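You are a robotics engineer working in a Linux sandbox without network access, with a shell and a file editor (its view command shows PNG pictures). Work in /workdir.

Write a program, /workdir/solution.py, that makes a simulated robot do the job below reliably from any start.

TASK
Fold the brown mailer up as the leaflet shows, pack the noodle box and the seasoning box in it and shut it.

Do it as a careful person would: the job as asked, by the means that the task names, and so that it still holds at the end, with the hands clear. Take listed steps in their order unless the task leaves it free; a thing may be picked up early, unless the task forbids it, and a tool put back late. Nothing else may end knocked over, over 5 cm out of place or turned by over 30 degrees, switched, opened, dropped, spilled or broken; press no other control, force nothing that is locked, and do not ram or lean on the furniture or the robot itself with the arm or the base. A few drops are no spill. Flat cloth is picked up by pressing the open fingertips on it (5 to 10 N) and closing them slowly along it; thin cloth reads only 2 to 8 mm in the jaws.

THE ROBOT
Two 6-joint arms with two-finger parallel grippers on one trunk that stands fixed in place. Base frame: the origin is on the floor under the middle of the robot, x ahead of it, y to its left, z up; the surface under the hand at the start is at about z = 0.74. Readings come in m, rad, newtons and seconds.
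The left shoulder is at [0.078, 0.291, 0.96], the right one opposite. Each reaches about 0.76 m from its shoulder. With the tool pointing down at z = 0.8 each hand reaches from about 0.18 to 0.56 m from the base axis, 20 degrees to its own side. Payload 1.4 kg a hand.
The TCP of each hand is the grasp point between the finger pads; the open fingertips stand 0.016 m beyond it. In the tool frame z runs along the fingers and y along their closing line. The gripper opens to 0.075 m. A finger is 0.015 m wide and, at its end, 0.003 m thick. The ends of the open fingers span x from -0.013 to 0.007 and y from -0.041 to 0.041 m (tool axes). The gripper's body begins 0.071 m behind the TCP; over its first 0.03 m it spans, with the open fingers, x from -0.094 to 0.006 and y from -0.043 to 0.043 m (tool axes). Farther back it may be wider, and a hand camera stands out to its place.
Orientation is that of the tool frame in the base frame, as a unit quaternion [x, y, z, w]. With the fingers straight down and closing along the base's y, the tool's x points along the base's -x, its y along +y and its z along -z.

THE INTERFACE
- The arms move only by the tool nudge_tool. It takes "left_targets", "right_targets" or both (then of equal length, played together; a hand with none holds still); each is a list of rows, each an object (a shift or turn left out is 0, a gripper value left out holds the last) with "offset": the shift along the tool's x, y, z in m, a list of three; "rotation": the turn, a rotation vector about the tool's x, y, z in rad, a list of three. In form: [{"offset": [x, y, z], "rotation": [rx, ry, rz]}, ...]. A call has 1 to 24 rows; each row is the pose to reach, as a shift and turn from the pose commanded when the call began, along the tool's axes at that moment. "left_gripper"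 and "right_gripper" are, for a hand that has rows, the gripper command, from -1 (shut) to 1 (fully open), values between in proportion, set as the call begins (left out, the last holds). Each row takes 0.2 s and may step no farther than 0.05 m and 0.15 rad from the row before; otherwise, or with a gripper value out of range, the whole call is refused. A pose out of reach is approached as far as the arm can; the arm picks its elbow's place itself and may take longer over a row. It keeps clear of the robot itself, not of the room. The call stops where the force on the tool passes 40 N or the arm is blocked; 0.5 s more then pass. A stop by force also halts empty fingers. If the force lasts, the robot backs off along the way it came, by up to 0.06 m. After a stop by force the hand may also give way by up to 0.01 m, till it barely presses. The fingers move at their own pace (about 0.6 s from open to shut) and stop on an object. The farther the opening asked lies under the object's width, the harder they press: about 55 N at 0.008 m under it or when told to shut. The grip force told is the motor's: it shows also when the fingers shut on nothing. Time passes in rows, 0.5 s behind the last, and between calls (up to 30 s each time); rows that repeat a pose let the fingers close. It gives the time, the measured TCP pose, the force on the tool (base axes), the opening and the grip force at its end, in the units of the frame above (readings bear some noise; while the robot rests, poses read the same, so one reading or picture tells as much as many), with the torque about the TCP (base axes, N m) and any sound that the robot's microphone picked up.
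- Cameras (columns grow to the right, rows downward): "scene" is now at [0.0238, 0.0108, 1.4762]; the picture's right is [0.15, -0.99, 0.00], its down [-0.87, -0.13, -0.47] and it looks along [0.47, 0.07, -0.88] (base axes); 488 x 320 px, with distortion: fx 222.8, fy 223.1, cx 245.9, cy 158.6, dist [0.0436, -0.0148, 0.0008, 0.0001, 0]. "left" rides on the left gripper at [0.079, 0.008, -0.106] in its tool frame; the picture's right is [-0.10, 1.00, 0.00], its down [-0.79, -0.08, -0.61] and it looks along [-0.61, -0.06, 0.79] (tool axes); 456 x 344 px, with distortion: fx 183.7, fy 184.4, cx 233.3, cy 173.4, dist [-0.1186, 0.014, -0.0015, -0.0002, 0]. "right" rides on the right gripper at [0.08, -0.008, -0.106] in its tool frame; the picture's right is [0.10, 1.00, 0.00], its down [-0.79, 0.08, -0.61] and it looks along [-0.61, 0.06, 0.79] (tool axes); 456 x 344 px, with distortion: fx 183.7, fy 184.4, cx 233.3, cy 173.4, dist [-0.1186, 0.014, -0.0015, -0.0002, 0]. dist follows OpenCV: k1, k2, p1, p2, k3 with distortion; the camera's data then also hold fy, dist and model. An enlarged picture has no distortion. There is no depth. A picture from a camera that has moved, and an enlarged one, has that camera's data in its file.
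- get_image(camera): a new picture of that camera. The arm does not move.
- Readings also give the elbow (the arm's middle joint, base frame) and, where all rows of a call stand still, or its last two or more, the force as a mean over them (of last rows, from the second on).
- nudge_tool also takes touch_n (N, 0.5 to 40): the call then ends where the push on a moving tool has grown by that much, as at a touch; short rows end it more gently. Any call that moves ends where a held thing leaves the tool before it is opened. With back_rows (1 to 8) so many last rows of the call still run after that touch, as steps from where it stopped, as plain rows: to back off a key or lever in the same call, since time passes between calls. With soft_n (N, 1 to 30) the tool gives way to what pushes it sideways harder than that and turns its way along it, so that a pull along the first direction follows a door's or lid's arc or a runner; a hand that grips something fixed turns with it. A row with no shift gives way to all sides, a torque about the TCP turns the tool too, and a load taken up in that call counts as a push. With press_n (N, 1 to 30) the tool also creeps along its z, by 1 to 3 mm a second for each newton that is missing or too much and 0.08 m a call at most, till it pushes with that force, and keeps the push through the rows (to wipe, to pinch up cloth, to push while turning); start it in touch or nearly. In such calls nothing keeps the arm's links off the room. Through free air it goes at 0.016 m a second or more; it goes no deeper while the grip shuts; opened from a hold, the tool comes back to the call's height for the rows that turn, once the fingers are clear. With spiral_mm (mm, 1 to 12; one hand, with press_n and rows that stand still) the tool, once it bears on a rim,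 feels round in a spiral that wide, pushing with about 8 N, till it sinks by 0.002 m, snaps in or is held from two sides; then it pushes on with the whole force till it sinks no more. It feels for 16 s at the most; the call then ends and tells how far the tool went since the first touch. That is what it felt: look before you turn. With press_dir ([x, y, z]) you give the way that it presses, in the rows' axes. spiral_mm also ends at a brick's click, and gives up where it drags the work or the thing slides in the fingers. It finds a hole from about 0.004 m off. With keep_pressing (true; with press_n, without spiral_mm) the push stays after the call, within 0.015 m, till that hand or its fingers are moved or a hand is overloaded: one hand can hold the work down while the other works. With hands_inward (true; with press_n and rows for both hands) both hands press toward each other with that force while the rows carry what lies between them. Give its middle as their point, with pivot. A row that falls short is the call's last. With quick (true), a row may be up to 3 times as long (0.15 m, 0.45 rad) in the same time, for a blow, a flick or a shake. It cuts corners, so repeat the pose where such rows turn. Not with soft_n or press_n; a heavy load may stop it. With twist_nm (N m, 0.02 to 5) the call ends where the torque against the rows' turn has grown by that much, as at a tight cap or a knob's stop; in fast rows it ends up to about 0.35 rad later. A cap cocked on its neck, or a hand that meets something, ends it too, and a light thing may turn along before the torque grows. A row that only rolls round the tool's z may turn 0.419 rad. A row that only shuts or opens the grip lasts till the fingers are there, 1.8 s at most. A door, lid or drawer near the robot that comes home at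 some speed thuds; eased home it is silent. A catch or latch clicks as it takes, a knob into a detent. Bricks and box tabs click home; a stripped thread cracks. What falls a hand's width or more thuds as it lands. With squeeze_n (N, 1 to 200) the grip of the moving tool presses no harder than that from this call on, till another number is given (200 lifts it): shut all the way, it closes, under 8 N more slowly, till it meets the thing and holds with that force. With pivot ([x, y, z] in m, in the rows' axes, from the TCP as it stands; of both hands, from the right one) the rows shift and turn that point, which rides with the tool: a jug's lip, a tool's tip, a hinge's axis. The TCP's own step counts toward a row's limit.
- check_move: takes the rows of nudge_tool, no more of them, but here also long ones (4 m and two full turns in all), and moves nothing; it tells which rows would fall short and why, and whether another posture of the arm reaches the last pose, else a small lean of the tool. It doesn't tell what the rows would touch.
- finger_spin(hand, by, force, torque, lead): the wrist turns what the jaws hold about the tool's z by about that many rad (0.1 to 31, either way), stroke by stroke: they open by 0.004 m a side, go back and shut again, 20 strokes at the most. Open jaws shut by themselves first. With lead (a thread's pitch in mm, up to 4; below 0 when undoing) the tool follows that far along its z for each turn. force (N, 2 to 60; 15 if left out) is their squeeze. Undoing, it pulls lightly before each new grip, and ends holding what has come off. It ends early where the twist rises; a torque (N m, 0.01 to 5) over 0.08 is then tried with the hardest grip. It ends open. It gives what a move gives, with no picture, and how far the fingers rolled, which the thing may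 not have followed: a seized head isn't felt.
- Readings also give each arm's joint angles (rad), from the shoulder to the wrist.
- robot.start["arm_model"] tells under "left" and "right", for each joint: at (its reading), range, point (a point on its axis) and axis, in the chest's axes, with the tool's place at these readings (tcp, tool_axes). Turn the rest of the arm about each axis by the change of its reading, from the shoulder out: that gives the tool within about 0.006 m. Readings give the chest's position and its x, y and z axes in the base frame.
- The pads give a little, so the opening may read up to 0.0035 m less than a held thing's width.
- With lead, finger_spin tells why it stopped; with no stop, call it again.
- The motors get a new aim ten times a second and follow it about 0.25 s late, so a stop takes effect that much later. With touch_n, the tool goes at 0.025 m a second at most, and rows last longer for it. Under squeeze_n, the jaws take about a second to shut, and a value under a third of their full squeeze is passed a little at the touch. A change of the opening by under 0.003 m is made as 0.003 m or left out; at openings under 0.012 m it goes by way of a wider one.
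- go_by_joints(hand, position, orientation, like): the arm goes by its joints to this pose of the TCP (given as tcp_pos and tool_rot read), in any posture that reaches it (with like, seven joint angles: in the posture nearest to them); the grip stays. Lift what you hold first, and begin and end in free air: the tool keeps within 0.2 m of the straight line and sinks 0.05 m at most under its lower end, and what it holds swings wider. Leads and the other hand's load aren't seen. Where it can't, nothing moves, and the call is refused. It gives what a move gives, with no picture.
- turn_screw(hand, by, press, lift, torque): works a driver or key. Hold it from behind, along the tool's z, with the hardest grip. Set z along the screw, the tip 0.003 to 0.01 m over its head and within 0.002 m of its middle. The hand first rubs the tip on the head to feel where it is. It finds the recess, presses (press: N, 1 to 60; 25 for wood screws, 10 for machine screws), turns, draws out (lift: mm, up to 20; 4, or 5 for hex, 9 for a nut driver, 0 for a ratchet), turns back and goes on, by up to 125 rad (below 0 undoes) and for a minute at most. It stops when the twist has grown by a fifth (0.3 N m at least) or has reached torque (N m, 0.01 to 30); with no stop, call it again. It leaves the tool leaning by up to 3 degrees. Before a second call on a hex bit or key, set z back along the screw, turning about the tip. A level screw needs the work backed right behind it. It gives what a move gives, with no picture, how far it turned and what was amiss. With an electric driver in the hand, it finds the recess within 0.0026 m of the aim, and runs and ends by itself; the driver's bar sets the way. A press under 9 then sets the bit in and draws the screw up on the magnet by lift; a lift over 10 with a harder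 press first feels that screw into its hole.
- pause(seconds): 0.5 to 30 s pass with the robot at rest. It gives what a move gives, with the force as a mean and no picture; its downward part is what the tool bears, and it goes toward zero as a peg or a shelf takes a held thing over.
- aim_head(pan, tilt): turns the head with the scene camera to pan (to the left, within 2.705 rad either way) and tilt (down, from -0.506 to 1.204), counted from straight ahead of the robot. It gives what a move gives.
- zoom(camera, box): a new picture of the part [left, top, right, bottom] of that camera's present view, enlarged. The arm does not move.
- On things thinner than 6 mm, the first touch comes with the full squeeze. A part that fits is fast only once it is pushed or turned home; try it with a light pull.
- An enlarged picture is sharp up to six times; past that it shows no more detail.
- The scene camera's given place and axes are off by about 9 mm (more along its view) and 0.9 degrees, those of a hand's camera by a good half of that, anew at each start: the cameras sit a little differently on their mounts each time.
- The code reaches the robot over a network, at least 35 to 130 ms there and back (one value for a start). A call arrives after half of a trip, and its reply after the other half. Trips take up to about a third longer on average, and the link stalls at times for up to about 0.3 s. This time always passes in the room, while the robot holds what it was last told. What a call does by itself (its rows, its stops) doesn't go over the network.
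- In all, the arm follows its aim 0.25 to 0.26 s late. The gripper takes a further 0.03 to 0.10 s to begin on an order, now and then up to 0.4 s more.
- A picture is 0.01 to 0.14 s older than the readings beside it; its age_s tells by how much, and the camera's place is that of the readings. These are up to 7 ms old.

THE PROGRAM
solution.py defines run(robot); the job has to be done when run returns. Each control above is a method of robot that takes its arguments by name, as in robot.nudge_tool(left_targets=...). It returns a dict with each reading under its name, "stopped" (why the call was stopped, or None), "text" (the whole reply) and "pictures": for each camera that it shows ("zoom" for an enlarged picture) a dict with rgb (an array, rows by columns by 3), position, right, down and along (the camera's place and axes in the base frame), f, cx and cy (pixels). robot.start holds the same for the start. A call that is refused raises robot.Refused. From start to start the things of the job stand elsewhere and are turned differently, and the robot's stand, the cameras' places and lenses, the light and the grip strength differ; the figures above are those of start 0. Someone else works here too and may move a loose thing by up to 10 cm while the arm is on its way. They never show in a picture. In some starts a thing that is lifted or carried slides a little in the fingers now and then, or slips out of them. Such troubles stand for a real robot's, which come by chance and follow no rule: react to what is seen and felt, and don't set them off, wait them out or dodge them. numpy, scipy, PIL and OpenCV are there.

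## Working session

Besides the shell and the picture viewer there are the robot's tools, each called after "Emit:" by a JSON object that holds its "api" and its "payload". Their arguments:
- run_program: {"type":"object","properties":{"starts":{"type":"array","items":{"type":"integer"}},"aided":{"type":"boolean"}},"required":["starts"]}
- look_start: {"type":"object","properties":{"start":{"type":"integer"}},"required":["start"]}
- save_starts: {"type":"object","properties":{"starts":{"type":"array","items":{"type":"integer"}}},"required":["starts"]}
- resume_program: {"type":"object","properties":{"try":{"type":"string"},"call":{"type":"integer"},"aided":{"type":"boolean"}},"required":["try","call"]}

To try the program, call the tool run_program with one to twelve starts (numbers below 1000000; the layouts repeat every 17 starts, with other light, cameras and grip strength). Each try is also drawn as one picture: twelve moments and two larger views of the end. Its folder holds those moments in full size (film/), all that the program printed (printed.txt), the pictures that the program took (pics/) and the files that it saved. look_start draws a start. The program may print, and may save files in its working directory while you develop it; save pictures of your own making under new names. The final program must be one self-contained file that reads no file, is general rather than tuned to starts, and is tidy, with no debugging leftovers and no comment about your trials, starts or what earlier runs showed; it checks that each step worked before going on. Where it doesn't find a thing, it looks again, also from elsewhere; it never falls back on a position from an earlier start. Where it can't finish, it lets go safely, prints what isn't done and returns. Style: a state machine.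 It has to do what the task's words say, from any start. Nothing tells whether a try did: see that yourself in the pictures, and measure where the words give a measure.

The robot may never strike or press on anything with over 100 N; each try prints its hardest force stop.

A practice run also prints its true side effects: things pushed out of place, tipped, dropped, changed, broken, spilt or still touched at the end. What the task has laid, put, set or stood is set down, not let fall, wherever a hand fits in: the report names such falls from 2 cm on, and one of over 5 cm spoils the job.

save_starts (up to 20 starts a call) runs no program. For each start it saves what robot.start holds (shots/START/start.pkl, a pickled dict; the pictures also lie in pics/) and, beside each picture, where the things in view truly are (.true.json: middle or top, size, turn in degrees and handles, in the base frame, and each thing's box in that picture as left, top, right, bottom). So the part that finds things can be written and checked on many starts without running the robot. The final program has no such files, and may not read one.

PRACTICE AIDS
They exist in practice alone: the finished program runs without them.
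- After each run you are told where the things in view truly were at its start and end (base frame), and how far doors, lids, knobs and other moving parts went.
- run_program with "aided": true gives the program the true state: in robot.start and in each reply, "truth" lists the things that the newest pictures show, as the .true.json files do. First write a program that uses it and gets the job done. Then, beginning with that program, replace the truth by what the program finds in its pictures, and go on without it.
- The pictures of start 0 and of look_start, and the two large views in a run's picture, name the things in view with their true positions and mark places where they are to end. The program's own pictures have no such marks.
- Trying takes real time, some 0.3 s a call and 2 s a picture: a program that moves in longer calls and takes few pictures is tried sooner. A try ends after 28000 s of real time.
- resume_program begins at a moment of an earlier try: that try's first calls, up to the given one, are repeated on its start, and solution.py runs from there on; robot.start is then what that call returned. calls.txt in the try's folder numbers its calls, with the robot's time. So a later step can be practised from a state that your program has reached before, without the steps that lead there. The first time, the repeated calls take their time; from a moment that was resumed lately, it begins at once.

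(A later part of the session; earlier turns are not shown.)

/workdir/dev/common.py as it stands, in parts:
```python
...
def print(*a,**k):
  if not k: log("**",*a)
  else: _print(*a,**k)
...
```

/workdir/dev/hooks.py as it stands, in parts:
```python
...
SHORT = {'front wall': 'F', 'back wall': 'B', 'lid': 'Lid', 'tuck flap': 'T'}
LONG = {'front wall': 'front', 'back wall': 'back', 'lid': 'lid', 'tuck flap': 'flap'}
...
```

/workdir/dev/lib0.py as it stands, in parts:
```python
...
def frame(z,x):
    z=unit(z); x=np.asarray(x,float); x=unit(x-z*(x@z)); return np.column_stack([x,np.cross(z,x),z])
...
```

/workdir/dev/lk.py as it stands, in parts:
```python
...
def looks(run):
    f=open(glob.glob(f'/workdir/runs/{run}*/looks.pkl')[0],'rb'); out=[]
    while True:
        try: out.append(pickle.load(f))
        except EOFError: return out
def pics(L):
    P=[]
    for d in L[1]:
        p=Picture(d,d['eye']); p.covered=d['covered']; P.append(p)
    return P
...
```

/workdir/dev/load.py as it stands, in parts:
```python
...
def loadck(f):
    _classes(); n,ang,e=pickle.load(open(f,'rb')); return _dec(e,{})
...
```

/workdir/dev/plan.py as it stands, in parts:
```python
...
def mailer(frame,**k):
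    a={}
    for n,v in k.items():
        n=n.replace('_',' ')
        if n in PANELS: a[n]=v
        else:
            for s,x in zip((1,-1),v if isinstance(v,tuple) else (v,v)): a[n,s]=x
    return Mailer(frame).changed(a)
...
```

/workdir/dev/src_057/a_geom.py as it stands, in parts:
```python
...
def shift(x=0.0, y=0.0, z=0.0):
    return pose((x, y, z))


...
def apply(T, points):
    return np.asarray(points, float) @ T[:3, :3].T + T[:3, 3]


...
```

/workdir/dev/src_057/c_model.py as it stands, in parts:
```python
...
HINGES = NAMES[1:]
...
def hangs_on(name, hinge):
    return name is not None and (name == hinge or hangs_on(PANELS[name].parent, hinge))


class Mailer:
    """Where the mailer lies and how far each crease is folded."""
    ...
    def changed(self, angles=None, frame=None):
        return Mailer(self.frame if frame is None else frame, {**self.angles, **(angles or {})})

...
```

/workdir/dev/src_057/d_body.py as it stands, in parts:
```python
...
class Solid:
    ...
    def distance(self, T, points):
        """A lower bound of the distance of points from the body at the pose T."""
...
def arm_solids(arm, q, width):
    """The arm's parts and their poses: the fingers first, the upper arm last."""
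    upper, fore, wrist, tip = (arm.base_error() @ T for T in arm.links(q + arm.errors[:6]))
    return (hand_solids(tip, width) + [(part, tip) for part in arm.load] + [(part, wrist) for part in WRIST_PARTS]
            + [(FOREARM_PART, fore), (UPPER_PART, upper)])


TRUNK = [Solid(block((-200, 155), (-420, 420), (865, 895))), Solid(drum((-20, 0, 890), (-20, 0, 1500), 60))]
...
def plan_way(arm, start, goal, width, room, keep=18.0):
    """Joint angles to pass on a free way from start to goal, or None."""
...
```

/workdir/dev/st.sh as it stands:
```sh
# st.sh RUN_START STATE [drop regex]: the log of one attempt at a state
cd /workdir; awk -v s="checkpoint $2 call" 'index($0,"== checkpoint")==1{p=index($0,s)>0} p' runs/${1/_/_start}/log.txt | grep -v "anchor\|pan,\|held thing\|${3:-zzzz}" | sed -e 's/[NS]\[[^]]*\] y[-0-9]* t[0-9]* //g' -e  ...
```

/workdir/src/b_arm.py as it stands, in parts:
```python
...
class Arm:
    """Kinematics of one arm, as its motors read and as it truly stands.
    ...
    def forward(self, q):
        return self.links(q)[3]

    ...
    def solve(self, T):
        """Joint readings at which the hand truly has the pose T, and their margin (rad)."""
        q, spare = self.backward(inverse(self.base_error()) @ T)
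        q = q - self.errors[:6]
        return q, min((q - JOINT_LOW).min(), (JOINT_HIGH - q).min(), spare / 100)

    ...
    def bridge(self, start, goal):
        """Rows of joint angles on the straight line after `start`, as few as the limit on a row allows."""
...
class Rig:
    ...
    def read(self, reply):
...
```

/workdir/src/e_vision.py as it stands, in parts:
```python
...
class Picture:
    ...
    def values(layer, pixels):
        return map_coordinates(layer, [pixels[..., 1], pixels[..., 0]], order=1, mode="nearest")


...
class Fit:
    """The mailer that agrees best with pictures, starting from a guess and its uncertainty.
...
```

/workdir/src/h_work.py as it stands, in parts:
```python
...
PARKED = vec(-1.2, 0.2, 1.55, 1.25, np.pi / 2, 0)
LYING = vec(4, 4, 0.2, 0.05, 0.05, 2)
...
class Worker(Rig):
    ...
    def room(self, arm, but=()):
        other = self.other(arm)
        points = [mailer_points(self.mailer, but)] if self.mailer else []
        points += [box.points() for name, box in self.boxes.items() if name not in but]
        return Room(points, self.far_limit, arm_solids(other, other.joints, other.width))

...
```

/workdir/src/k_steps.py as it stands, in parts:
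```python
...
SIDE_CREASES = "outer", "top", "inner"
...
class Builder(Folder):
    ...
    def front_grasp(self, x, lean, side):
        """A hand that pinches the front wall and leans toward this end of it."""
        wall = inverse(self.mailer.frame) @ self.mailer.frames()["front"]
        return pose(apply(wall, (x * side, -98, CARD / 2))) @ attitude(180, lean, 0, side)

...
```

```bash
cd /workdir && bash dev/st.sh 059_112 fold_right_ears | tail -n +6| head -30; bash dev/st.sh 059_112 fold_left_ears | tail -n +4 | head -30
```

```text
#260 turned l [-38.6 -55.6 43.7] P[-1 2 -4] w3 M[373, 5, 743] y-90 t1 B=86 Lbe=-18 Lfe=-36 Rfe=-36
 look#265 0.89 n349 off[7 -5] -0.9 
 look#267 0.93 n286 off[7 -5] -0.8 
#269 pinch 2.7 l [-25.9 -60.6 40.5] P[-0 0 -1] w3 M[372, 5] y-90 B=85 Lbe=-18 Lfe=-36 Rfe=-36
 look#271 0.91 n263 off[8 -6] -0.8 Rbe=-18/-18
#280 bend ('back ear', 1) 156 short -3.0 r [59.6 48.9 35.6] P[-5 8 -11] w0 M[373, 5] y-90 B=73 Lfe=-36 Rbe=154 Rfe=-36
#281 held r [58.8 49 35.8] P[-4 6 -8] w0 M[373, 4] y-90 B=73 Lfe=-36 Rbe=155 Rfe=-36
 look#284 0.83 n223 off[7 -5] -0.7 B=76/73 Lid=-5/0 Rbe=94/92
 look#285 0.82 n220 off[8 -5] -0.7 B=76/73 Lid=-5/0 Rfe=-36/-36
#295 bend ('front ear', 1) 156 short -5.1 r [61.4 -42.1 23 ] P[-2 -0 -1] w0 M[373, 4] y-90 B=73 Lbe=-17 Lfe=-36 Rfe=160
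#296 held r [61.3 -42.3 23.4] P[-2 -0 -0] w0 M[373, 4] y-90 B=73 Lbe=-17 Lfe=-36 Rfe=161
 look#299 0.82 n214 off[8 -6] -0.8 B=77/73 Lid=-5/0 Rfe=96/96
#301 upright r [124.8 63.4 130.5] P[-1 1 -1] w0 M[373, 4] y-90 Lbe=-17 Lfe=-36 Rfe=96
#312 pinch 2.7 r [26.8 -62.6 40.3] P[1 -0 1] w3 M[370, 2] y-91 Lfe=-36 Rfe=96
 look#314 0.90 n240 off[7 -5] -0.1 Lbe=-18/-17
#323 bend ('back ear', -1) 156 short -4.1 l [-58.8 49.9 35.9] P[5 7 -9] w0 M[371, 3] y-91 B=70 Lbe=153 Lfe=-36 Rfe=96
#324 held l [-58.8 50.2 35.7] P[4 6 -8] w0 M[371, 3] y-91 B=70 Lbe=154 Lfe=-36 Rfe=96
 look#327 0.59 n139 off[7 -5] -0.0 B=89/70 Lbe=96/92
 look#328 0.59 n139 off[7 -5] -0.0 B=90/70 Lfe=-36/-36 Lbe=96/92
#338 bend ('front ear', -1) 156 short -4.5 l [-60.7 -41.2 22.9] P[1 -1 0] w0 M[371, 3] y-91 B=70 Lfe=160 Rfe=96
#339 held l [-60.4 -41.4 23.2] P[0 -1 1] w0 M[371, 3] y-91 B=70 Lfe=161 Rfe=96
 look#342 0.59 n135 off[7 -4] -0.1 B=90/70 Lfe=97/96 Lbe=96/92
```

```bash
cd /workdir && for s in 102 106 108 109 111 112 115 118; do echo "## $s"; grep -A4 "bend ('back ear'" runs/059_start$s/log.txt | grep "held \|look" | sed -e 's/M\[[^]]*\] y[-0-9.]* t[0-9]* //' -e 's/  */ /g' -e 's/off\[[^]]*\] [-0-9.]* //' | grep -v "fe=-[0-9]*/" | cut -c1-130; done; cat dev/lk.py
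```

```text
## 102
#255 525s held r [58.2 48.3 33.9] P[-0. 1. -1.] w0 B=70 Lfe=-25 Rbe=151 Rfe=-25
 look#258 0.84 n190 B=74/70 Lid=-6/0 Rbe=93/90
#335 684s held l [-58.6 48.3 34.6] P[ 1. 3. -3.] w0 B=69 Lbe=151 Lfe=-25 Rfe=95
 look#338 0.87 n181 B=74/69 Lid=-7/0 Lbe=92/90
## 106
#261 563s held r [63.9 39.9 23.4] P[ -7. 11. -11.] w0 B=65 F=112 Lbe=-19 Lfe=-12 Rbe=-31 Rfe=-12 Rw=42
#316 658s held r [67.5 34.9 21.7] P[ -7. 11. -10.] w0 B=63 F=110 Lfe=-12 Rbe=-19 Rfe=-12 Rw=49
#366 748s held r [69.9 49.4 29.8] P[-10. 10. -13.] w0 B=56 F=123 Lbe=-16 Lfe=-12 Rbe=-59 Rfe=-12 Rw=45
## 108
#251 505s held r [58.9 48.9 35.4] P[-3. 5. -7.] w0 B=70 Lfe=-32 Rbe=153 Rfe=-32
 look#254 0.61 n155 B=83/70 Rbe=94/91
#294 602s held l [-57.6 50. 36.4] P[ 3. 5. -6.] w0 B=69 Lbe=151 Lfe=-32 Rfe=96
 look#297 0.82 n173 B=74/69 Lid=-8/0 Lbe=93/90
## 109
#300 611s held r [57.5 50.5 36.5] P[-2. 3. -4.] w0 B=72 Lfe=-35 Rbe=157 Rfe=-35
 look#303 0.86 n219 B=75/72 Lid=-5/0 Rbe=95/94
#343 709s held l [-59.2 50.1 37. ] P[ 6. 9. -11.] w0 B=69 Lbe=151 Lfe=-35 Rbe=94 Rfe=96
 look#346 0.90 n192 B=74/69 Lid=-8/0 Lbe=90/90
## 111
#277 582s held r [58.5 49.3 36.5] P[-4. 6. -9.] w0 B=73 Lfe=-30 Rbe=154 Rfe=-30
 look#280 0.85 n226 B=75/73 Lid=-4/0 T=24/22 Rbe=94/92
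#320 680s held l [-50.4 48.1 39.7] P[ 2. 7. -9.] w0 B=39 Lbe=132 Lfe=-30 Rfe=96
 look#323 0.58 n138 B=89/51 Lbe=66/68
#334 707s held l [-56.4 53.1 35.6] P[ 1. 3. -5.] w0 B=51 Lbe=68 Lfe=-30 Rfe=96
 look#337 0.52 n122 B=89/47 Lbe=97/63
## 112
#281 563s held r [58.8 49. 35.8] P[-4. 6. -8.] w0 B=73 Lfe=-36 Rbe=155 Rfe=-36
 look#284 0.83 n223 B=76/73 Lid=-5/0 Rbe=94/92
#324 659s held l [-58.8 50.2 35.7] P[ 4. 6. -8.] w0 B=70 Lbe=154 Lfe=-36 Rfe=96
 look#327 0.59 n139 B=89/70 Lbe=96/92
## 115
#318 622s held r [59.7 50. 34.5] P[-3. 4. -6.] w0 B=69 Lfe=-40 Rbe=151 Rfe=-39
 look#321 0.62 n162 B=83/69 Rbe=93/90
#361 716s held l [-58.8 49. 35.5] P[ 5. 8. -10.] w0 B=70 Lbe=152 Lfe=-39 Rfe=95
 look#364 0.81 n175 B=75/70 Lid=-8/0 Lbe=93/91
## 118
#262 534s held r [57. 50.5 37.5] P[-2. 4. -5.] w0 B=72 Lfe=-14 Rbe=156 Rfe=-14
#305 632s held l [-59.2 49.4 36.6] P[ 5. 8. -9.] w0 B=69 Lbe=150 Lfe=-14 Rbe=94 Rfe=97
# lk.py RUN call... : overlays of the logged looks (model before the fit)
exec(open('/workdir/dev/load.py').read())
def looks(run):
    f=open(glob.glob(f'/workdir/runs/{run}*/looks.pkl')[0],'rb'); out=[]
    while True:
        try: out.append(pickle.load(f))
        except EOFError: return out
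def pics(L):
    P=[]
    for d in L[1]:
        p=Picture(d,d['eye']); p.covered=d['covered']; P.append(p)
    return P
if __name__=='__main__' and len(sys.argv)>2:
    ims=[]
    for L in looks(sys.argv[1]):
        if str(L[0]) in sys.argv[2:]:
            for p in pics(L): ims.append(overlay(p,Mailer(L[2],L[3]),1.5))
    grid(ims,2)
```

```bash
cd /workdir && bash dev/st.sh 059_106 fold_back_wall | tail -n 9; bash dev/st.sh 059_106 fold_front_wall | tail -n 5;  bash dev/st.sh 059_106 fold_right_ears | head -30; echo; bash dev/st.sh 059_118 fold_left_ears | head -30
```

```text
#182 beside 13.1 r [1.6 306.6 15.7] P[-1 -2 -2] w0 M[404, -2] y175 F=18
#183 under r [4.4 276.4 7.6] P[-1 -2 -1] w0 M[404, -2] y175 F=18
#185 raise r [5.8 -36.5 191.9] P[-2 -1 -2] w0 M[404, -2] y176 B=103 F=18 Lid=11 T=32
 look#188 0.93 n162 off[3 3] -0.4 B=54/54
#195 bend back 150 short 1.9 r [-0.4 13 32.3] P[0 -5 -12] w0 M[404, -3] y176 B=146 F=18 Lbe=-24 Rbe=-24
#196 bend back 150 short -0.1 r [-0.1 11.6 30.7] P[0 -5 -12] w0 M[404, -3] y176 B=148 F=18 Lbe=-28 Rbe=-28
#197 held r [-0.3 10.6 29.4] P[-0 -4 -11] w0 M[404, -2] y175 B=149 F=18 Lbe=-37 Lid=-2 Rbe=-37
#201 let go l [0.1 -72 36.7] P[4 -3 2] w0 M[404, -3] y175 F=18 Lbe=-19 Rbe=-19
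 look#204 0.86 n173 off[3 2] 0.5 B=88/89 Rbe=-22/-19
#220 bend front 155 short 1.8 l [27 -20.4 25.2] P[-1 10 -12] w0 M[405, -8] y175 B=87 F=144 Lbe=-19 Lfe=-20 Rbe=-19 Rfe=-20
#221 bend front 155 short 0.5 l [27 -19.1 24.4] P[-1 9 -12] w0 M[405, -9] y175 B=87 F=146 Lbe=-19 Lfe=-25 Rbe=-19 Rfe=-25
#222 held l [27.6 -15.6 24.4] P[-1 3 -10] w0 M[404, -13] y176 B=87 F=146 Lbe=-19 Lfe=-27 Rbe=-19 Rfe=-27
#226 let go r [45.4 23.6 54.2] P[1 0 3] w0 M[404, -13] y176 B=87 F=87 Lfe=-12 Rbe=-19 Rfe=-12
 look#230 0.79 n187 off[3 3] 0.0 F=88/87 Lid=3/0 Rfe=-32/-12 Rbe=-22/-19 Lfe=-32/-12
== checkpoint fold_right_ears call 230 t 496 M[404, -13] y176 
 look#231 0.78 n183 off[3 2] 0.2 Lid=4/0 Rfe=-32/-12 Rbe=-22/-19 Lfe=-32/-12
 look#233 0.60 n18 off[2 1] 0.2 Lid=4/0 Rfe=-32/-12 Rbe=-22/-19 Lfe=-32/-12
#235 pinch 2.5 r [36.1 -62 43.4] P[-1 -1 -4] w2 M[405, -10] y176 B=86 Lfe=-12 Rbe=-19 Rfe=-12
 look#237 0.57 n73 off[13 5] -0.1 F=82/100 B=89/83 Lid=3/0 Rfe=-32/-12 Rbe=-22/-19 Lfe=-32/-12
#238 turned r [41.3 -63.8 41.8] P[2 0 1] w2 M[370, -3, 751] y-89 t10 B=82 F=100 Lfe=-12 Rbe=-19 Rfe=-12
 look#244 0.87 n212 off[4 2] -0.1 F=82/87 Rfe=-32/-12 Lfe=-32/-12
 look#246 0.90 n149 off[4 1] -0.0 F=82/87 Rfe=-32/-12 Lfe=-32/-12
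#248 pinch 2.5 l [-24.9 -64.2 40.2] P[0 0 -1] w2 M[366, -4] y-90 B=80 Lbe=-19 Lfe=-12 Rbe=-19 Rfe=-12
 look#250 0.90 n105 off[14 -3] -0.3 F=82/106 B=92/80 Rfe=-32/-12 Rbe=-20/-19 Lfe=-32/-12
#259 bend ('back ear', 1) 156 short 7.3 r [65.1 37.1 24.7] P[-7 12 -12] w0 M[341, 22, 745] y-84 t17 B=64 F=113 Lbe=-19 Lfe=-12 Rbe=-30 Rfe=-12 Rw=41
#260 bend ('back ear', 1) 156 short 5.6 r [65.1 38.5 22.7] P[-9 14 -15] w0 M[341, 22, 744] y-84 t16 B=64 F=112 Lbe=-19 Lfe=-12 Rbe=-32 Rfe=-12 Rw=42
#261 held r [63.9 39.9 23.4] P[-7 11 -11] w0 M[341, 22, 745] y-83 t15 B=65 F=112 Lbe=-19 Lfe=-12 Rbe=-31 Rfe=-12 Rw=42
 look#264 0.37 n41 off[18 3] 0.9 F=82/116 B=90/69 Rfe=-32/-12 Rbe=22/-19 Rw=1/22 Lfe=-32/-12
** Trouble in 'fold the right ears': the mailer is not to be seen
 look#277 0.29 n40 off[8 1] -0.7 F=82/87 B=84/76 Lid=-4/-1 Rfe=-32/-12 Rbe=-43/-16 Rw=1/22 Lfe=-32/-12 Lbe=-18/-16
** While letting go: the mailer is not to be seen
 look#287 0.66 n136 off[3 2] 0.6 F=82/87 Lid=-4/-1 Rfe=-32/-12 Rbe=-17/-16 Rw=1/22 Lfe=-32/-12

== checkpoint fold_left_ears call 288 t 592 M[379, -4] y-91 
 look#289 0.73 n262 off[2 7] -0.2 Lfe=-30/-14
 look#291 0.78 n217 off[2 8] -0.2 Lfe=-29/-14
#293 pinch 2.5 r [27.5 -63.1 41.4] P[-5 1 -7] w2 M[376, -3] y-91 Lfe=-14 Rbe=94 Rfe=97
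 look#295 0.72 n187 off[2 7] -0.0 Lfe=-28/-14 Lbe=-18/-17
#304 bend ('back ear', -1) 156 short -3.1 l [-59.5 49.2 36.7] P[7 10 -12] w0 M[376, -2] y-91 B=69 Lbe=149 Lfe=-14 Rbe=94 Rfe=97
#305 held l [-59.2 49.4 36.6] P[5 8 -9] w0 M[376, -2] y-91 B=69 Lbe=150 Lfe=-14 Rbe=94 Rfe=97
 look#308 0.49 n111 off[2 7] -0.2 B=89/69 Lfe=-26/-14 Lbe=94/90
 look#310 0.71 n116 off[3 7] 179.9 B=84/69 Lid=-3/1 Lfe=-28/-14 Lbe=-2/90
** Trouble in 'fold the left ears': a pose lies out of the left arm's reach
 look#316 0.76 n163 off[3 7] 179.8 F=92/88 B=84/69 Lid=-4/1 Lfe=-28/-14 Lbe=-2/89
 look#319 0.72 n199 off[3 7] 179.9 F=93/88 B=85/69 Lid=-3/1 Rfe=94/97 Lfe=94/-14 Lbe=-3/89
```

```bash
cd /workdir && cat dev/load.py | head -50; python3 dev/lk.py 059_start106 237 246 250 264 && ls /tmp/*.png | head
```

```text
import glob,pickle,json,sys,os,time
for f in sorted(glob.glob('/workdir/src/*.py')): exec(compile(open(f).read(),f,'exec'))
np.set_printoptions(precision=2,suppress=True,linewidth=200)
def overlay(pic,m=None,scale=2,mask=True):
    im=cv2.resize(pic.rgb[:,:,::-1],None,fx=scale,fy=scale,interpolation=cv2.INTER_CUBIC).copy()
    if mask:
        cs,_=cv2.findContours(cv2.resize(pic.covered,None,fx=scale,fy=scale),cv2.RETR_LIST,cv2.CHAIN_APPROX_NONE); cv2.drawContours(im,cs,-1,(255,255,0),1)
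    if m is not None:
        e=Edges(m,pic)
        for p,r in zip(e.pixels,e.rim): cv2.circle(im,tuple(((p+.5)*scale-.5).round().astype(int)),1,(0,0,255) if r else (0,255,0),-1)
    return im
def grid(ims,cols,out='/tmp/a.png'):
    h=max(i.shape[0] for i in ims);w=max(i.shape[1] for i in ims)
    ims=[cv2.copyMakeBorder(i,0,h-i.shape[0],0,w-i.shape[1],cv2.BORDER_CONSTANT) for i in ims]
    while len(ims)%cols: ims.append(np.zeros_like(ims[0]))
    cv2.imwrite(out,np.vstack([np.hstack(ims[i:i+cols]) for i in range(0,len(ims),cols)]))
class Fake:
    def __init__(s,i): s.start=pickle.load(open(f'/workdir/shots/{i}/start.pkl','rb'))
def true_things(i):
    T={}
    for f in glob.glob(f'/workdir/shots/{i}/pics/*.true.json'):
        for t in json.load(open(f))['things']: T[t['name']]=t
    return T
_cwd=os.getcwd(); os.chdir('/tmp'); exec(open('/workdir/dev/hooks.py').read()); os.chdir(_cwd)
def log(*a): print(*a)
def loadck(f):
    _classes(); n,ang,e=pickle.load(open(f,'rb')); return _dec(e,{})
def runpic(f):
    d=json.load(open(f[:-4]+'.json')); d={k:np.array(v) if isinstance(v,list) else v for k,v in d.items()}; d['rgb']=cv2.imread(f)[:,:,::-1].copy(); return d
np.set_printoptions(precision=2)
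/tmp/a.png
/tmp/b.png
/tmp/m1.png
/tmp/m2.png
```

View /tmp/a.png

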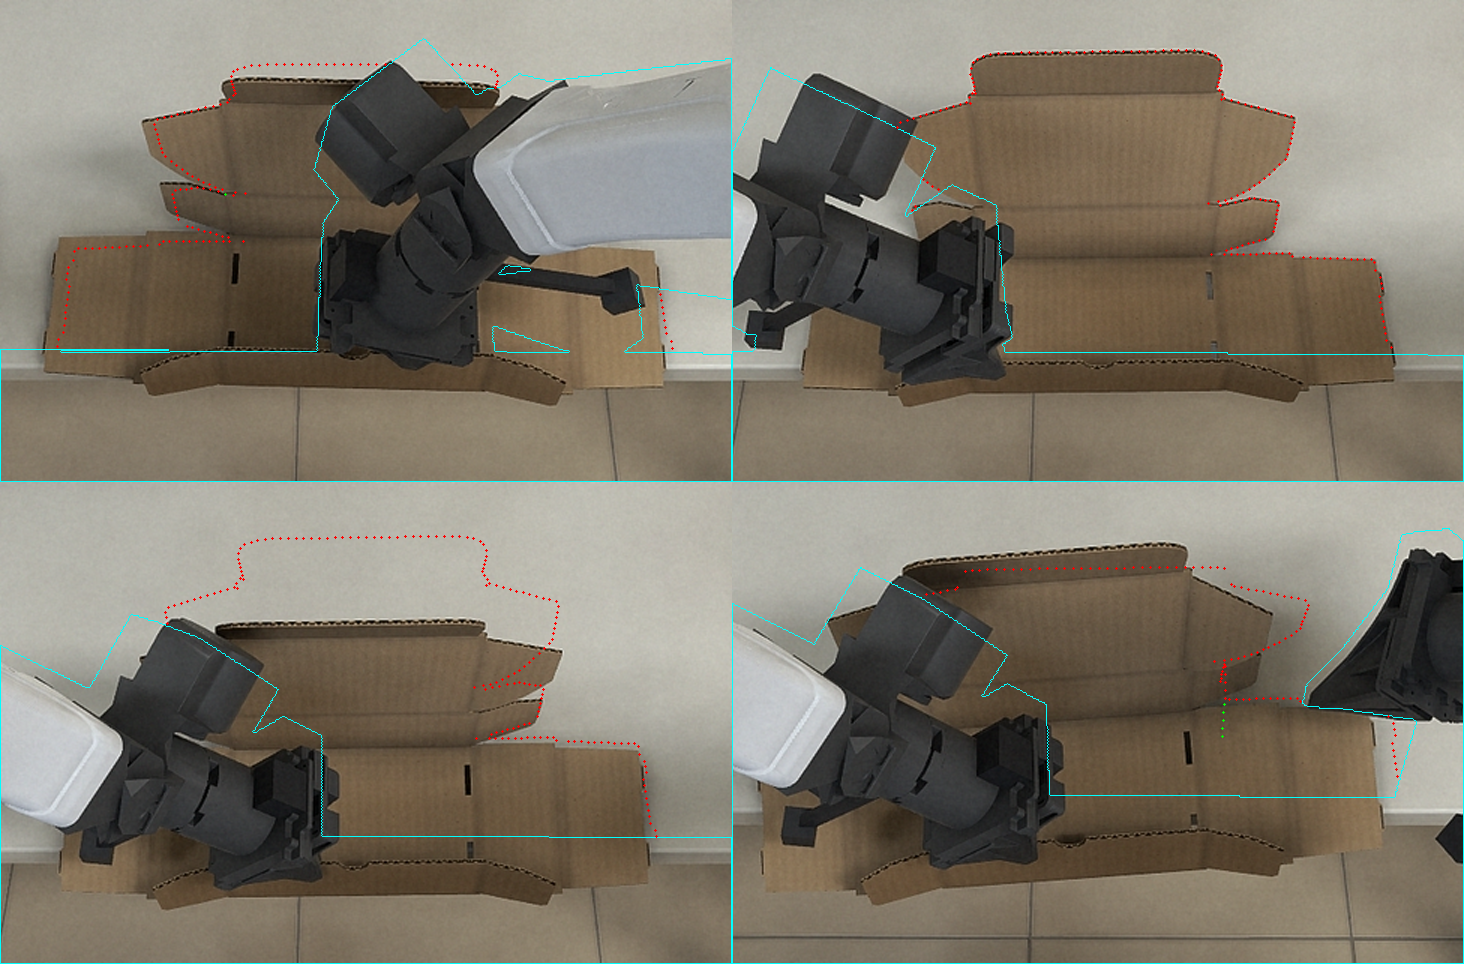

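```bash
cd /workdir && for d in runs/05[6-9]_start*; do echo "${d##*start} $(grep calibrated $d/log.txt | tail -1)"; done | awk 'NF>2{print $1%17, $5,$6,$7,$8}' | sort -n | uniq; cat src/g_survey.py | sed -n 1,60p; cat dev/dry.py
```

```text
0 235.0 -585.0 745.0 685.0
1 295.0 -735.0 635.0 800.0
2 275.0 -585.0 745.0 765.0
3 205.0 -685.0 695.0 685.0
4 340.0 -585.0 745.0 830.0
5 215.0 -535.0 745.0 675.0
6 225.0 -680.0 695.0 670.0
7 285.0 -530.0 745.0 755.0
7 285.0 -535.0 745.0 760.0
8 280.0 -745.0 635.0 805.0
9 280.0 -685.0 690.0 750.0
10 230.0 -590.0 745.0 680.0
11 220.0 -745.0 635.0 670.0
13 235.0 -630.0 745.0 735.0
16 290.0 -735.0 645.0 760.0

# ---------------------------------------------------------------- finding things

class TopView:
    """A picture laid flat on the table's level: rows along x, columns along y."""

    PITCH = 5.0
    CORNER = vec(0, -900)

    def __init__(self, picture):
        rows, columns = np.mgrid[0:210, 0:360]
        self.x, self.y = self.CORNER[0] + self.PITCH * rows, self.CORNER[1] + self.PITCH * columns
        pixels, shown = picture.project(np.column_stack([self.x.ravel(), self.y.ravel(), np.full(rows.size, TABLE)]))
        pixels = pixels.reshape(*rows.shape, 2)
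        self.shown = shown.reshape(rows.shape) & (picture.values(picture.covered, pixels) == 0)
        colour = np.dstack([picture.values(picture.colour[..., k], pixels) for k in range(3)])
        middle = colour[self.shown & (abs(self.x - 500) < 140) & (abs(self.y) < 480)]
        tints = middle[:, 0] - middle[:, 2]
        self.table_colour = np.median(middle[abs(tints - np.percentile(tints, 30)) < 0.08], axis=0)
        self.colour = colour - self.table_colour
        self.tint = self.colour[..., 0] - self.colour[..., 2]

    def likely_places(self, mailer, eye, count=4):
        """Frames at which the outline of this mailer best matches the brown in the view."""
        brown = (((self.tint - 0.3) / 0.25).clip(-1, 1) * self.shown).astype(np.float32)
        half, found = 64, []
        padded = cv2.copyMakeBorder(brown, *[half] * 4, cv2.BORDER_CONSTANT, value=0)
        for yaw in range(0, 360, 5):
            shape = np.zeros((2 * half + 1,) * 2, np.uint8)
            centre = vec(400, 0, TABLE)
            for name, T in mailer.changed(frame=placed(400, 0, yaw)).frames().items():
                corners = apply(T, np.insert(PANELS[name].outline, 2, 0, 1))
                cast_down = eye + (corners - eye) * ((TABLE - eye[2]) / (corners[:, 2:] - eye[2]))
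                cv2.fillPoly(shape, [((cast_down - centre)[:, 1::-1] / self.PITCH + half).round().astype(np.int32)], 1)
            ring = cv2.dilate(shape, np.ones((11, 11), np.uint8)) - shape
            score = cv2.matchTemplate(padded, (shape / shape.sum() - ring / ring.sum()).astype(np.float32), cv2.TM_CCORR)
            score[(abs(self.x - 450) > 280) | (abs(self.y) > 450)] = -9
            best = np.unravel_index(score.argmax(), score.shape)
            found.append((score[best], self.x[best], self.y[best], yaw))
        places = []
        for _, x, y, yaw in sorted(found, reverse=True):
            if all(abs(wrap(yaw - other[2])) > 12 for other in places):
                places.append((x, y, yaw))
        return [placed(*p) for p in places[:count]]

    def table_bounds(self, mailer):
        """The table's near edge, its right and left ends, and the line at which the leaflet begins."""
        flat = apply(inverse(mailer.frame), np.dstack([self.x, self.y, np.full(self.x.shape, TABLE)]))
        blank = np.min([panel.outside(flat) for panel in PANELS.values()], axis=0) < 25
        known = self.shown & ~blank
        bare = self.colour.mean(2) - 2 * abs(self.tint)

        def brink(places, where, axis):
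            """The first of these rows or columns at which the table falls away."""
            profile = np.ma.median(np.ma.masked_array(bare, ~where), axis=axis)[places]
            drops = np.flatnonzero((profile[:-4] - profile[4:]).filled(0) > 0.22)
            return places[drops[0] + 2] if len(drops) else places[-1]

        middle = known & (abs(self.y) < 450)
        near = self.x[brink(np.arange(78, 32, -1), middle, 1), 0]
# dry.py checkpoint.pkl [state] : the dev solution with ideal arms and no pictures
import os,sys,pickle,time; ck=os.path.abspath(sys.argv[1]); os.chdir('/tmp'); G={}; exec(compile(open('/workdir/solution.py').read(),'solution.py','exec'),G); np=G['np']
G['log']=lambda *a:None; G['say']=lambda *a,**k:None
n=[0,0]; t=[time.time()]
def cp(w,name): print(name,n,'%.0fs'%(time.time()-t[0])); t[0]=time.time()
G['checkpoint']=cp
def play(s,tracks,widths=None,**o):
    n[0]+=1; n[1]+=max(map(len,tracks.values())); s.clicks+=1
    for a,r in tracks.items(): a.aimed=a.joints=r[-1]
    for a,w in (widths or {}).items(): a.width=max(w,3.0) if not (o.get('squeeze_n')==25 and w==0 and a.width>70) else 51.0
G['Rig'].play=play; G['Rig'].read=lambda s,r:None
G['Arm'].push=property(lambda s:np.array([0,0,-20.])); G['Arm'].pushing=lambda s,T,f:T
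Wk=G['Worker']; Wk.fit_mailer=lambda *a,**k:True; Wk.look_at_box=lambda s,n:s.boxes[n]
Wk.hand_picture=lambda s,a:None; Wk.scene=lambda s,*a,**k:None
G['find_box']=lambda name,*a,**k:w.boxes.get(name) or G['Box'](name,w.mailer.frame@G['shift'](0,13,3))
class R:
    start={}; Refused=KeyError
    def __getattr__(s,n): return lambda **k:{'text':''}
G['_classes'](); _,_,e=pickle.load(open(ck,'rb')); e['__c']='Job'; w=G['_dec'](e,{}); w.robot=G['Spy'](R())
for k,v in dict(locked=set(),holder=None,failures=0,clicks=0,gaze=(0.0,1.1)).items(): w.__dict__.setdefault(k,v)
for a in w.arms: a.__dict__.setdefault('load',[]); a.adrift=False
G['Packer'].look_at_lid=lambda s:(s.travel(s.right,s.mailer.frame@G['shift'](205,-20,180)@G['attitude'](175,52,180),75,keep=30),(s.mailer.angles['lid'],s.mailer.angles['flap']))[1]
G['begin']=lambda r:(w,sys.argv[2].replace('_',' ') if len(sys.argv)>2 else w.state)
G['run_states'](R())
```

```bash
cd /workdir && nproc && cat > /tmp/t1.py <<'E'
exec(open('/workdir/dev/lk.py').read().split("if __name__")[0])
for run,calls in (('059_start111',(323,337,352,358,364)),('059_start112',(327,342)),('059_start118',(308,)),('059_start108',(254,297))):
  for L in looks(run):
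    if L[0] in calls:
        P=pics(L); k=Mailer(L[2],L[3])
        loose={h:3.0 for h in HINGES if any(abs(a)>5 and hangs_on(h,n) for n,a in k.angles.items())}
        loose.update({h:9.0 for g in L[4] for h in g}); loose['back']=9; loose['lid']=1.5
        t=time.time(); o=[]
        for b in (30,45,60,75,90):
            f=Fit(k.changed({'back':b}),P,LYING,loose); o.append('%.0f:%.0f/%.2f'%(f.mailer.angles['back'],f.score,f.share))
        print(run[-3:],L[0],'true %.0f'%L[6]['back'],o,'%.2fs'%((time.time()-t)/5))
E
python3 /tmp/t1.py
```

```text
2
111 323 true 51 ['51:213/0.84', '51:213/0.84', '51:213/0.84', '52:196/0.73', '79:130/0.53'] 0.06s
111 337 true 47 ['46:174/0.73', '47:175/0.73', '47:175/0.73', '48:173/0.72', '79:108/0.49'] 0.06s
111 352 true 47 ['46:177/0.70', '46:178/0.71', '47:178/0.71', '48:178/0.71', '79:105/0.48'] 0.06s
111 358 true 47 ['47:333/0.81', '47:330/0.81', '48:331/0.81', '48:332/0.82', '48:328/0.82'] 0.08s
111 364 true 47 ['46:234/0.85', '47:232/0.85', '47:232/0.85', '48:230/0.84', '48:236/0.86'] 0.06s
112 327 true 70 ['14:149/0.66', '57:156/0.67', '70:190/0.75', '70:192/0.76', '71:192/0.76'] 0.06s
112 342 true 70 ['14:132/0.64', '57:144/0.67', '70:182/0.77', '70:183/0.77', '71:185/0.77'] 0.06s
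118 308 true 69 ['13:100/0.54', '53:108/0.57', '69:134/0.63', '69:136/0.64', '69:134/0.64'] 0.06s
108 254 true 70 ['14:167/0.68', '58:167/0.67', '70:232/0.84', '71:232/0.84', '71:232/0.85'] 0.07s
108 297 true 69 ['15:154/0.67', '56:146/0.65', '69:199/0.81', '69:196/0.80', '70:198/0.80'] 0.06s
```

```bash
cd /workdir && cat > /tmp/t2.py <<'E'
import sys
exec(open('/workdir/dev/lk.py').read().split("if __name__")[0])
cv2.setNumThreads(1)
R={v:SHORT[k] for k,v in LONG.items()}
def improved(best, frame, pictures, spread, loose, guesses, margin):
    for _ in range(4):
        tried=[Fit(best.mailer.changed(g,frame),pictures,spread,{**loose,**dict.fromkeys(g,9.0)}) for g in guesses if any(abs(best.mailer.angles[h]-a)>10 for h,a in g.items())]
        better=max(tried,key=lambda f:f.score,default=best)
        if better.score<=best.score+margin: break
        best=better
    return best
out=[]
for s in sys.argv[1:]:
  for L in looks('059_start'+s):
    if L[4]=='side' or not L[6]: continue
    k=Mailer(L[2],L[3]); tr={h:L[6].get(h,0) for h in HINGES}
    if max(abs(a) for a in tr.values())<5: continue
    P=pics(L); locked={(n,sd) for sd in (1,-1) for n in SIDE_CREASES+('front ear','back ear') if k.angles['top',sd]==90 and k.angles['outer',sd]==90 and k.angles['front ear',sd]==90}
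    loose={h:3.0 for h in HINGES if any(abs(a)>5 and hangs_on(h,n) for n,a in k.angles.items())}
    loose.update({h:9.0 for g in L[4] for h in g}); loose={h:v for h,v in loose.items() if h not in locked}
    f0=Fit(k,P,L[5],loose); f1=improved(f0,k.frame,P,L[5],loose,L[4],1)
    f2=f1; t=time.time()
    if f1.share<0.85 and f1.shown>55:
        doubts=[{h:f1.mailer.angles[h]+d} for h in loose for d in (-40,-20,20,40) if -45<f1.mailer.angles[h]+d<115]
        f2=improved(f1,k.frame,P,L[5],loose,doubts,4)
    e=lambda f:{R[h]:(round(f.mailer.angles[h]),round(tr[h])) for h in HINGES if abs(f.mailer.angles[h]-tr[h])>8}
    out.append((s,L[0],f1.share,f2.share,f1.score,f2.score,f1.shown,e(f1),e(f2),time.time()-t))
pickle.dump(out,open('/tmp/t2_%s.pkl'%sys.argv[1],'wb'))
E
(OMP_NUM_THREADS=1 python3 /tmp/t2.py 102 106 108 118 &  OMP_NUM_THREADS=1 python3 /tmp/t2.py 109 111 112 115; wait); python3 - <<'E'
import pickle
o=pickle.load(open('/tmp/t2_102.pkl','rb'))+pickle.load(open('/tmp/t2_109.pkl','rb'))
print(len(o),'wrong before',sum(len(x[7]) for x in o),'after',sum(len(x[8]) for x in o),'time',sum(x[9] for x in o))
for x in o:
    new={k:v for k,v in x[8].items() if k not in x[7]}
    if new: print(x[0],x[1],'%.2f>%.2f %.0f>%.0f n%d'%x[2:7],'WORSE',new, 'fixed',[k for k in x[7] if k not in x[8]])
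print(sorted(round(x[5]-x[4]) for x in o if len(x[8])<len(x[7])))
E
```

```text
Still running in the background as job /tmp/bash_jobs.1000/2bf32c35451d (pid 10391).
```

```bash
cd /workdir && for s in 112 115 109; do bash dev/st.sh 059_$s fold_front_wall | head -14; done
```

```text
== checkpoint fold_front_wall call 200 t 381 M[393, 6] y-3 
 look#201 0.84 n255 off[8 -6] -0.1 Rbe=-22/-18
 look#204 0.89 n140 off[8 -6] -0.2 F=16/18 Rbe=-22/-18
#205 hold l [-27.9 28.5 3.1] P[0 -0 -15] w0 M[393, 6] y-3 F=18 Lbe=-18 Rbe=-18
 look#206 0.87 n149 off[8 -6] -0.2 F=15/18 Rbe=-22/-18
#208 beside 12.0 r [-24.6 -138.3 10.5] P[1 3 -1] w0 M[393, 6] y-3 F=18 Lbe=-18 Rbe=-18
#209 under r [-26.2 -106.9 10.4] P[-0 3 -2] w0 M[393, 6] y-3 F=22 Lbe=-18 Rbe=-18
 !! #215 stopped in row 2 (left hand): the force on the tool passed its limit at 40 N 
** Trouble in 'fold the front wall': a move was cut short: stopped in row 2 (left hand): the force on the tool passed its limit at 40 N 
 look#220 0.89 n127 off[8 -5] -0.4 F=79/79 Rbe=-22/-18
 left [0 -0.2 -0.1 -0.2 -0.4 -0.5] stops so far: 1, the hardest at 40 N
 right [0 0.1 -0.2 0.3 0.3 -0.2] stops so far: 1, the hardest at 40 N
 look#226 0.90 n276 off[8 -5] -0.4 F=79/79 Rbe=-22/-18
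== checkpoint fold_front_wall call 234 t 445 M[399, -6] y-5 
 look#235 0.89 n269 off[-1 4] 0.5 F=23/26 Rbe=-22/-14
 look#237 0.93 n134 off[-1 4] 0.5 F=23/26 Rbe=-22/-14
#238 hold l [-27.5 27.3 2.8] P[0 0 -15] w0 M[399, -6] y-5 B=87 F=26 Lbe=-14 Rbe=-14
 look#239 0.92 n154 off[-1 4] 0.5 F=23/26 Rbe=-22/-14
#241 beside 15.2 r [-26 -137 13.5] P[0 1 1] w0 M[399, -6] y-5 B=87 F=26 Lbe=-14 Rbe=-14
#242 under r [-25.9 -105 13.8] P[1 0 -0] w0 M[399, -6] y-5 B=87 F=26 Lbe=-14 Rbe=-14
#250 bend front 155 short 2.6 r [-26.9 -21.3 25.7] P[1 12 -12] w0 M[399, -6] y-5 B=87 F=147 Lbe=-14 Lfe=-27 Rbe=-14 Rfe=-27
 !! #251 stopped in row 2 (left hand): the force on the tool passed its limit at 40 N 
** Trouble in 'fold the front wall': a move was cut short: stopped in row 2 (left hand): the force on the tool passed its limit at 40 N 
 look#256 0.80 n114 off[-1 5] 0.5 F=83/84 Rfe=0/-10 Rbe=-22/-14 Lfe=-6/-10
 left [0.2 -0.4 0 0.2 -0.6 -0.3] stops so far: 1, the hardest at 40 N
 right [-0.1 0.3 -0.3 -0.2 -0.1 -0.6] stops so far: 1, the hardest at 40 N
 look#261 0.80 n256 off[-1 4] 0.5 F=84/84 Rfe=0/-10 Rbe=-22/-14
== checkpoint fold_front_wall call 242 t 466 M[397, -7] y-4 
 look#243 0.87 n229 off[-2 5] -0.2 Rbe=-22/-16 Lbe=-21/-16
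 look#246 0.89 n98 off[-2 5] -0.3 Rbe=-22/-16 Lbe=-20/-16
#247 hold l [-28.8 28.5 3.7] P[1 0 -17] w0 M[397, -7] y-4 F=19 Lbe=-16 Rbe=-16
 look#248 0.90 n120 off[-2 5] -0.2 Rbe=-22/-16 Lbe=-20/-16
#250 beside 12.0 r [-24.2 -137.2 10.3] P[0 1 0] w0 M[397, -7] y-4 F=19 Lbe=-16 Rbe=-16
#251 under r [-25.8 -106.2 11.4] P[1 3 -2] w0 M[397, -7] y-4 F=23 Lbe=-16 Rbe=-16
#259 bend front 155 short 3.0 r [-27.7 -20.4 26.5] P[0 10 -12] w0 M[397, -5] y-4 F=147 Lbe=-16 Lfe=-28 Rbe=-16 Rfe=-28
#260 bend front 155 short 1.2 r [-27.6 -18.4 25.6] P[0 9 -13] w0 M[397, -3] y-4 B=87 F=148 Lbe=-16 Lfe=-33 Rbe=-16 Rfe=-33
#261 bend front 155 short -0.3 r [-27.5 -17.6 24.2] P[0 9 -12] w0 M[397, -3] y-4 B=87 F=151 Lbe=-16 Lfe=-42 Rbe=-16 Rfe=-42
#262 held r [-26.8 -15.9 20.7] P[0 3 -9] w0 M[397, -3] y-4 B=87 F=156 Lbe=-16 Lfe=-62 Rbe=-16 Rfe=-62
#266 let go l [-45 19.8 54 ] P[-3 -0 7] w0 M[397, -3] y-4 B=87 F=93 Lbe=-16 Lfe=-35 Rfe=-35
 look#270 0.87 n267 off[-1 5] -0.2 F=92/93 Rbe=-22/-16 Lbe=-19/-16
```

```bash
cd /workdir && grep -B3 -A1 "robot's body" runs/059_start102/log.txt | cut -c1-250 | head -60; grep -B2 "robot's body" runs/059_start108/log.txt | cut -c1-250
```

```text
#269 555s held r [ 60.2 -39.8  23. ] P[ 0. -0.  1.] w0 M[386, 1, 742] y-91.0 t0 B=70 Lbe=-14 Lfe=-25 Rfe=159
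   look#272 0.86 n223 off[-4.  0.] -0.1 B=73/70 Lid=-6/0 T=26/23 Rfe=95/95 Rbe=93/90
#274 566s upright r [125.1  63.6 131.1] P[-2.  1. -3.] w0 M[386, 1, 742] y-91.0 t0 Lbe=-14 Lfe=-25 Rfe=95
   !! #280 left hand out of reach, approached as far as the arm can: row 14 (row 14: the arm would meet the robot's body; short by 0.012 m and 0.157 rad)
** Trouble in 'fold the right ears': a move was cut short: out of reach
--
#292 601s pinch 2.6 l [-26.3 -60.5  40.8] P[ 1.  0. -2.] w3 M[385, 1, 742] y-90.0 t0 Lbe=-14 Lfe=-25 Rfe=95
   look#294 0.93 n242 off[-4. -0.] -0.9 Rbe=90/90
   look#295 0.92 n238 off[-4. -0.] -0.9 Rfe=95/95
   !! #299 left hand out of reach, approached as far as the arm can: row 13 (row 13: the arm would meet the robot's body; short by 0.003 m and 0.035 rad)
** Trouble in 'fold the right ears': a move was cut short: out of reach
--
#411 841s seat 10 [-0.5 -0.3 10.8] r [93.7 -1.  64.5] P[-1. -3. -5.] w0 M[382, 3, 741] y-89.0 t0 Lfe=96 Ri=98 Rt=82
#412 842s seat 22 [-3.   0.  22.7] r [95.3 -0.8 62.7] P[ -1.  -5. -17.] w0 M[382, 3, 741] y-89.0 t0 Lfe=96
#414 846s let go r [ 88.7 -19.6 112.8] P[ 1. -3.  4.] w0 M[382, 3, 742] y-89.0 t0 Lfe=96
   !! #419 left hand out of reach, approached as far as the arm can: row 13 (row 13: the arm would meet the robot's body; short by 0.006 m and 0.087 rad)
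** Trouble in 'fold the right side': a move was cut short: out of reach
--
#436 892s seat 10 [-2.   0.2  9.1] r [92.2 -4.1 63.7] P[ 0. -1. -7.] w0 M[382, 2, 741] y-89.0 t0 Lfe=96
#437 893s seat 22 [-2.4 -0.6 20.3] r [92.7 -3.1 63.7] P[  0.  -1. -21.] w0 M[382, 2, 741] y-89.0 t0 Lfe=96
#439 897s let go r [ 87.3 -22.7 116.1] P[ 1. -3.  3.] w0 M[382, 2, 742] y-89.0 t0 Lfe=96
   !! #444 left hand out of reach, approached as far as the arm can: row 13 (row 13: the arm would meet the robot's body; short by 0.007 m and 0.087 rad)
** Trouble in 'fold the right side': a move was cut short: out of reach
--
#602 1192s wing 152 w18 r [ 61.4  51.9 102.3] P[-4. -2.  1.] w18 M[383, 0, 742] y-88.0 t0 N[395, 1, 754] y-88 t0 S[393, 0, 774] y-88 t0 Lid=3 Rw=155
#603 1202s held r [ 60.9  51.2 102.3] P[-3. -3.  2.] w18 M[383, 0, 742] y-88.0 t0 N[395, 1, 755] y-88 t0 S[392, 0, 775] y-88 t0 Lid=3 Rw=155
   look#605 0.81 n179 off[-4. -0.] -0.0 Lid=-0/3 Rw=94/93
   !! #610 left hand out of reach, approached as far as the arm can: row 13 (row 13: the arm would meet the robot's body; short by 0.009 m and 0.105 rad)
** Trouble in 'fold the right wing': a move was cut short: out of reach
#375 760s seat 22 [ 0.5  1.6 19.2] r [95.6 -2.4 64.3] P[  0.  -1. -22.] w0 M[377, -7, 741] y-92.0 t0 Lfe=96
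#377 763s let go r [ 89.4 -22.2 115.5] P[ 1. -3.  5.] w0 M[377, -8, 742] y-92.0 t0 Lfe=96
   !! #382 left hand out of reach, approached as far as the arm can: row 13 (row 13: the arm would meet the robot's body; short by 0.004 m and 0.052 rad)
```

```bash
cd /workdir && sed -n 278,283p runs/059_start102/calls.txt | cut -c1-300; cat > /tmp/t3.py <<'E'
exec(open('/workdir/dev/load.py').read())
for run,ck in (('059_start102','fold_right_ears1'),('059_start109','fold_right_side'),('059_start108','fold_right_side')):
    w=loadck(f'/workdir/runs/{run}/ck_{ck}.pkl'); a=w.left
    for x in w.arms: x.aimed=x.joints=PARKED
    T=w.mailer.frame@w.front_grasp(26,47,-1)@shift(z=-55)
    q=a.solve(T)[0]; way=plan_way(a,q,PARKED,26,w.room(a))
    rows=[r for s,e in zip([q]+way,way) for r in a.bridge(s,e)]
    print(run,len(way),len(rows),np.degrees(a.errors[:6]))
    for i,r in enumerate(rows):
        S=arm_solids(a,r,26); a0=Arm('left'); S0=arm_solids(a0,r,26)
        d=[min(p.distance(np.eye(4),apply(t,s.skin)) for p in TRUNK) for s,t in S0[:-1]]
        own=min(S0[-1][0].distance(S0[-1][1],apply(t,s.skin)) for s,t in S0[:7])
        if 8<i<16: print(i+1,np.degrees(r).round(),a0.forward(r)[:3,3].round(),'trunk',np.round(d),'upper %.0f'%own)
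E
python3 /tmp/t3.py
```

```text
278 576.1 s nudge_tool
279 577.4 s nudge_tool
280 581.2 s nudge_tool
281 582.0 s nudge_tool
282 583.4 s nudge_tool
283 585.2 s nudge_tool
059_start102 1 21 [ 1.06  0.68  0.54 -1.29  3.05 -0.11]
10 [-20.  13. 112.  40.  66. -30.] [403. 370. 877.] trunk [113. 113.  87.  70.  64. 104.  40. 151. 106.  40.] upper 68
11 [-25.  13. 109.  43.  68. -27.] [394. 400. 884.] trunk [125. 125. 101.  85.  79. 121.  45. 166. 123.  42.] upper 58
12 [-29.  13. 107.  46.  71. -24.] [382. 429. 892.] trunk [136. 135. 114.  98.  93. 135.  51. 180. 138.  42.] upper 48
13 [-33.  13. 105.  48.  73. -22.] [367. 456. 900.] trunk [146. 145. 125. 111. 106. 147.  57. 194. 153.  45.] upper 46
14 [-38.  12. 103.  51.  75. -19.] [349. 482. 909.] trunk [154. 153. 135. 123. 119. 158.  62. 206. 166.  48.] upper 45
15 [-42.  12. 101.  54.  77. -16.] [329. 506. 918.] trunk [161. 160. 144. 134. 130. 168.  67. 217. 179.  50.] upper 40
16 [-47.  12.  99.  57.  79. -14.] [307. 527. 926.] trunk [166. 166. 152. 144. 141. 176.  71. 227. 191.  53.] upper 40
059_start109 1 21 [ 0.41 -0.08  1.15 -1.23  1.76  1.3 ]
10 [-19.  13. 111.  39.  67. -30.] [407. 369. 877.] trunk [116. 115.  89.  71.  65. 105.  41. 151. 106.  40.] upper 70
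11 [-24.  13. 109.  42.  69. -27.] [397. 400. 884.] trunk [128. 127. 103.  86.  80. 121.  48. 166. 122.  42.] upper 60
12 [-28.  13. 107.  45.  71. -25.] [385. 429. 892.] trunk [139. 137. 115. 100.  94. 136.  53. 181. 138.  42.] upper 50
13 [-33.  13. 105.  48.  73. -22.] [369. 457. 900.] trunk [148. 147. 127. 112. 108. 148.  58. 194. 153.  45.] upper 41
14 [-37.  13. 103.  51.  75. -19.] [351. 483. 909.] trunk [156. 155. 137. 124. 120. 159.  63. 207. 167.  48.] upper 47
15 [-42.  13. 101.  54.  77. -16.] [331. 506. 917.] trunk [162. 161. 146. 135. 131. 168.  68. 218. 179.  50.] upper 42
16 [-46.  12.  99.  57.  80. -14.] [309. 528. 926.] trunk [168. 167. 153. 145. 142. 177.  73. 227. 191.  53.] upper 41
059_start108 1 21 [-0.87 -0.21  0.49  0.71 -0.78 -0.43]
10 [-18.  12. 113.  38.  69. -28.] [407. 364. 877.] trunk [111. 110.  85.  66.  60.  99.  40. 144.  98.  40.] upper 69
11 [-23.  12. 110.  41.  71. -26.] [398. 395. 884.] trunk [124. 122.  99.  81.  75. 116.  42. 160. 115.  41.] upper 59
12 [-27.  12. 108.  44.  72. -23.] [385. 425. 892.] trunk [135. 133. 113.  96.  90. 131.  48. 175. 132.  43.] upper 50
13 [-32.  12. 106.  47.  74. -21.] [370. 453. 900.] trunk [145. 143. 125. 109. 104. 144.  54. 190. 147.  42.] upper 41
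14 [-37.  12. 104.  50.  76. -18.] [353. 480. 909.] trunk [154. 152. 135. 122. 117. 155.  60. 203. 162.  45.] upper 46
15 [-41.  12. 102.  53.  78. -15.] [332. 504. 918.] trunk [161. 159. 144. 133. 129. 166.  65. 214. 175.  48.] upper 42
16 [-46.  12. 100.  56.  80. -13.] [310. 526. 927.] trunk [166. 165. 152. 143. 140. 175.  70. 225. 188.  51.] upper 40
```

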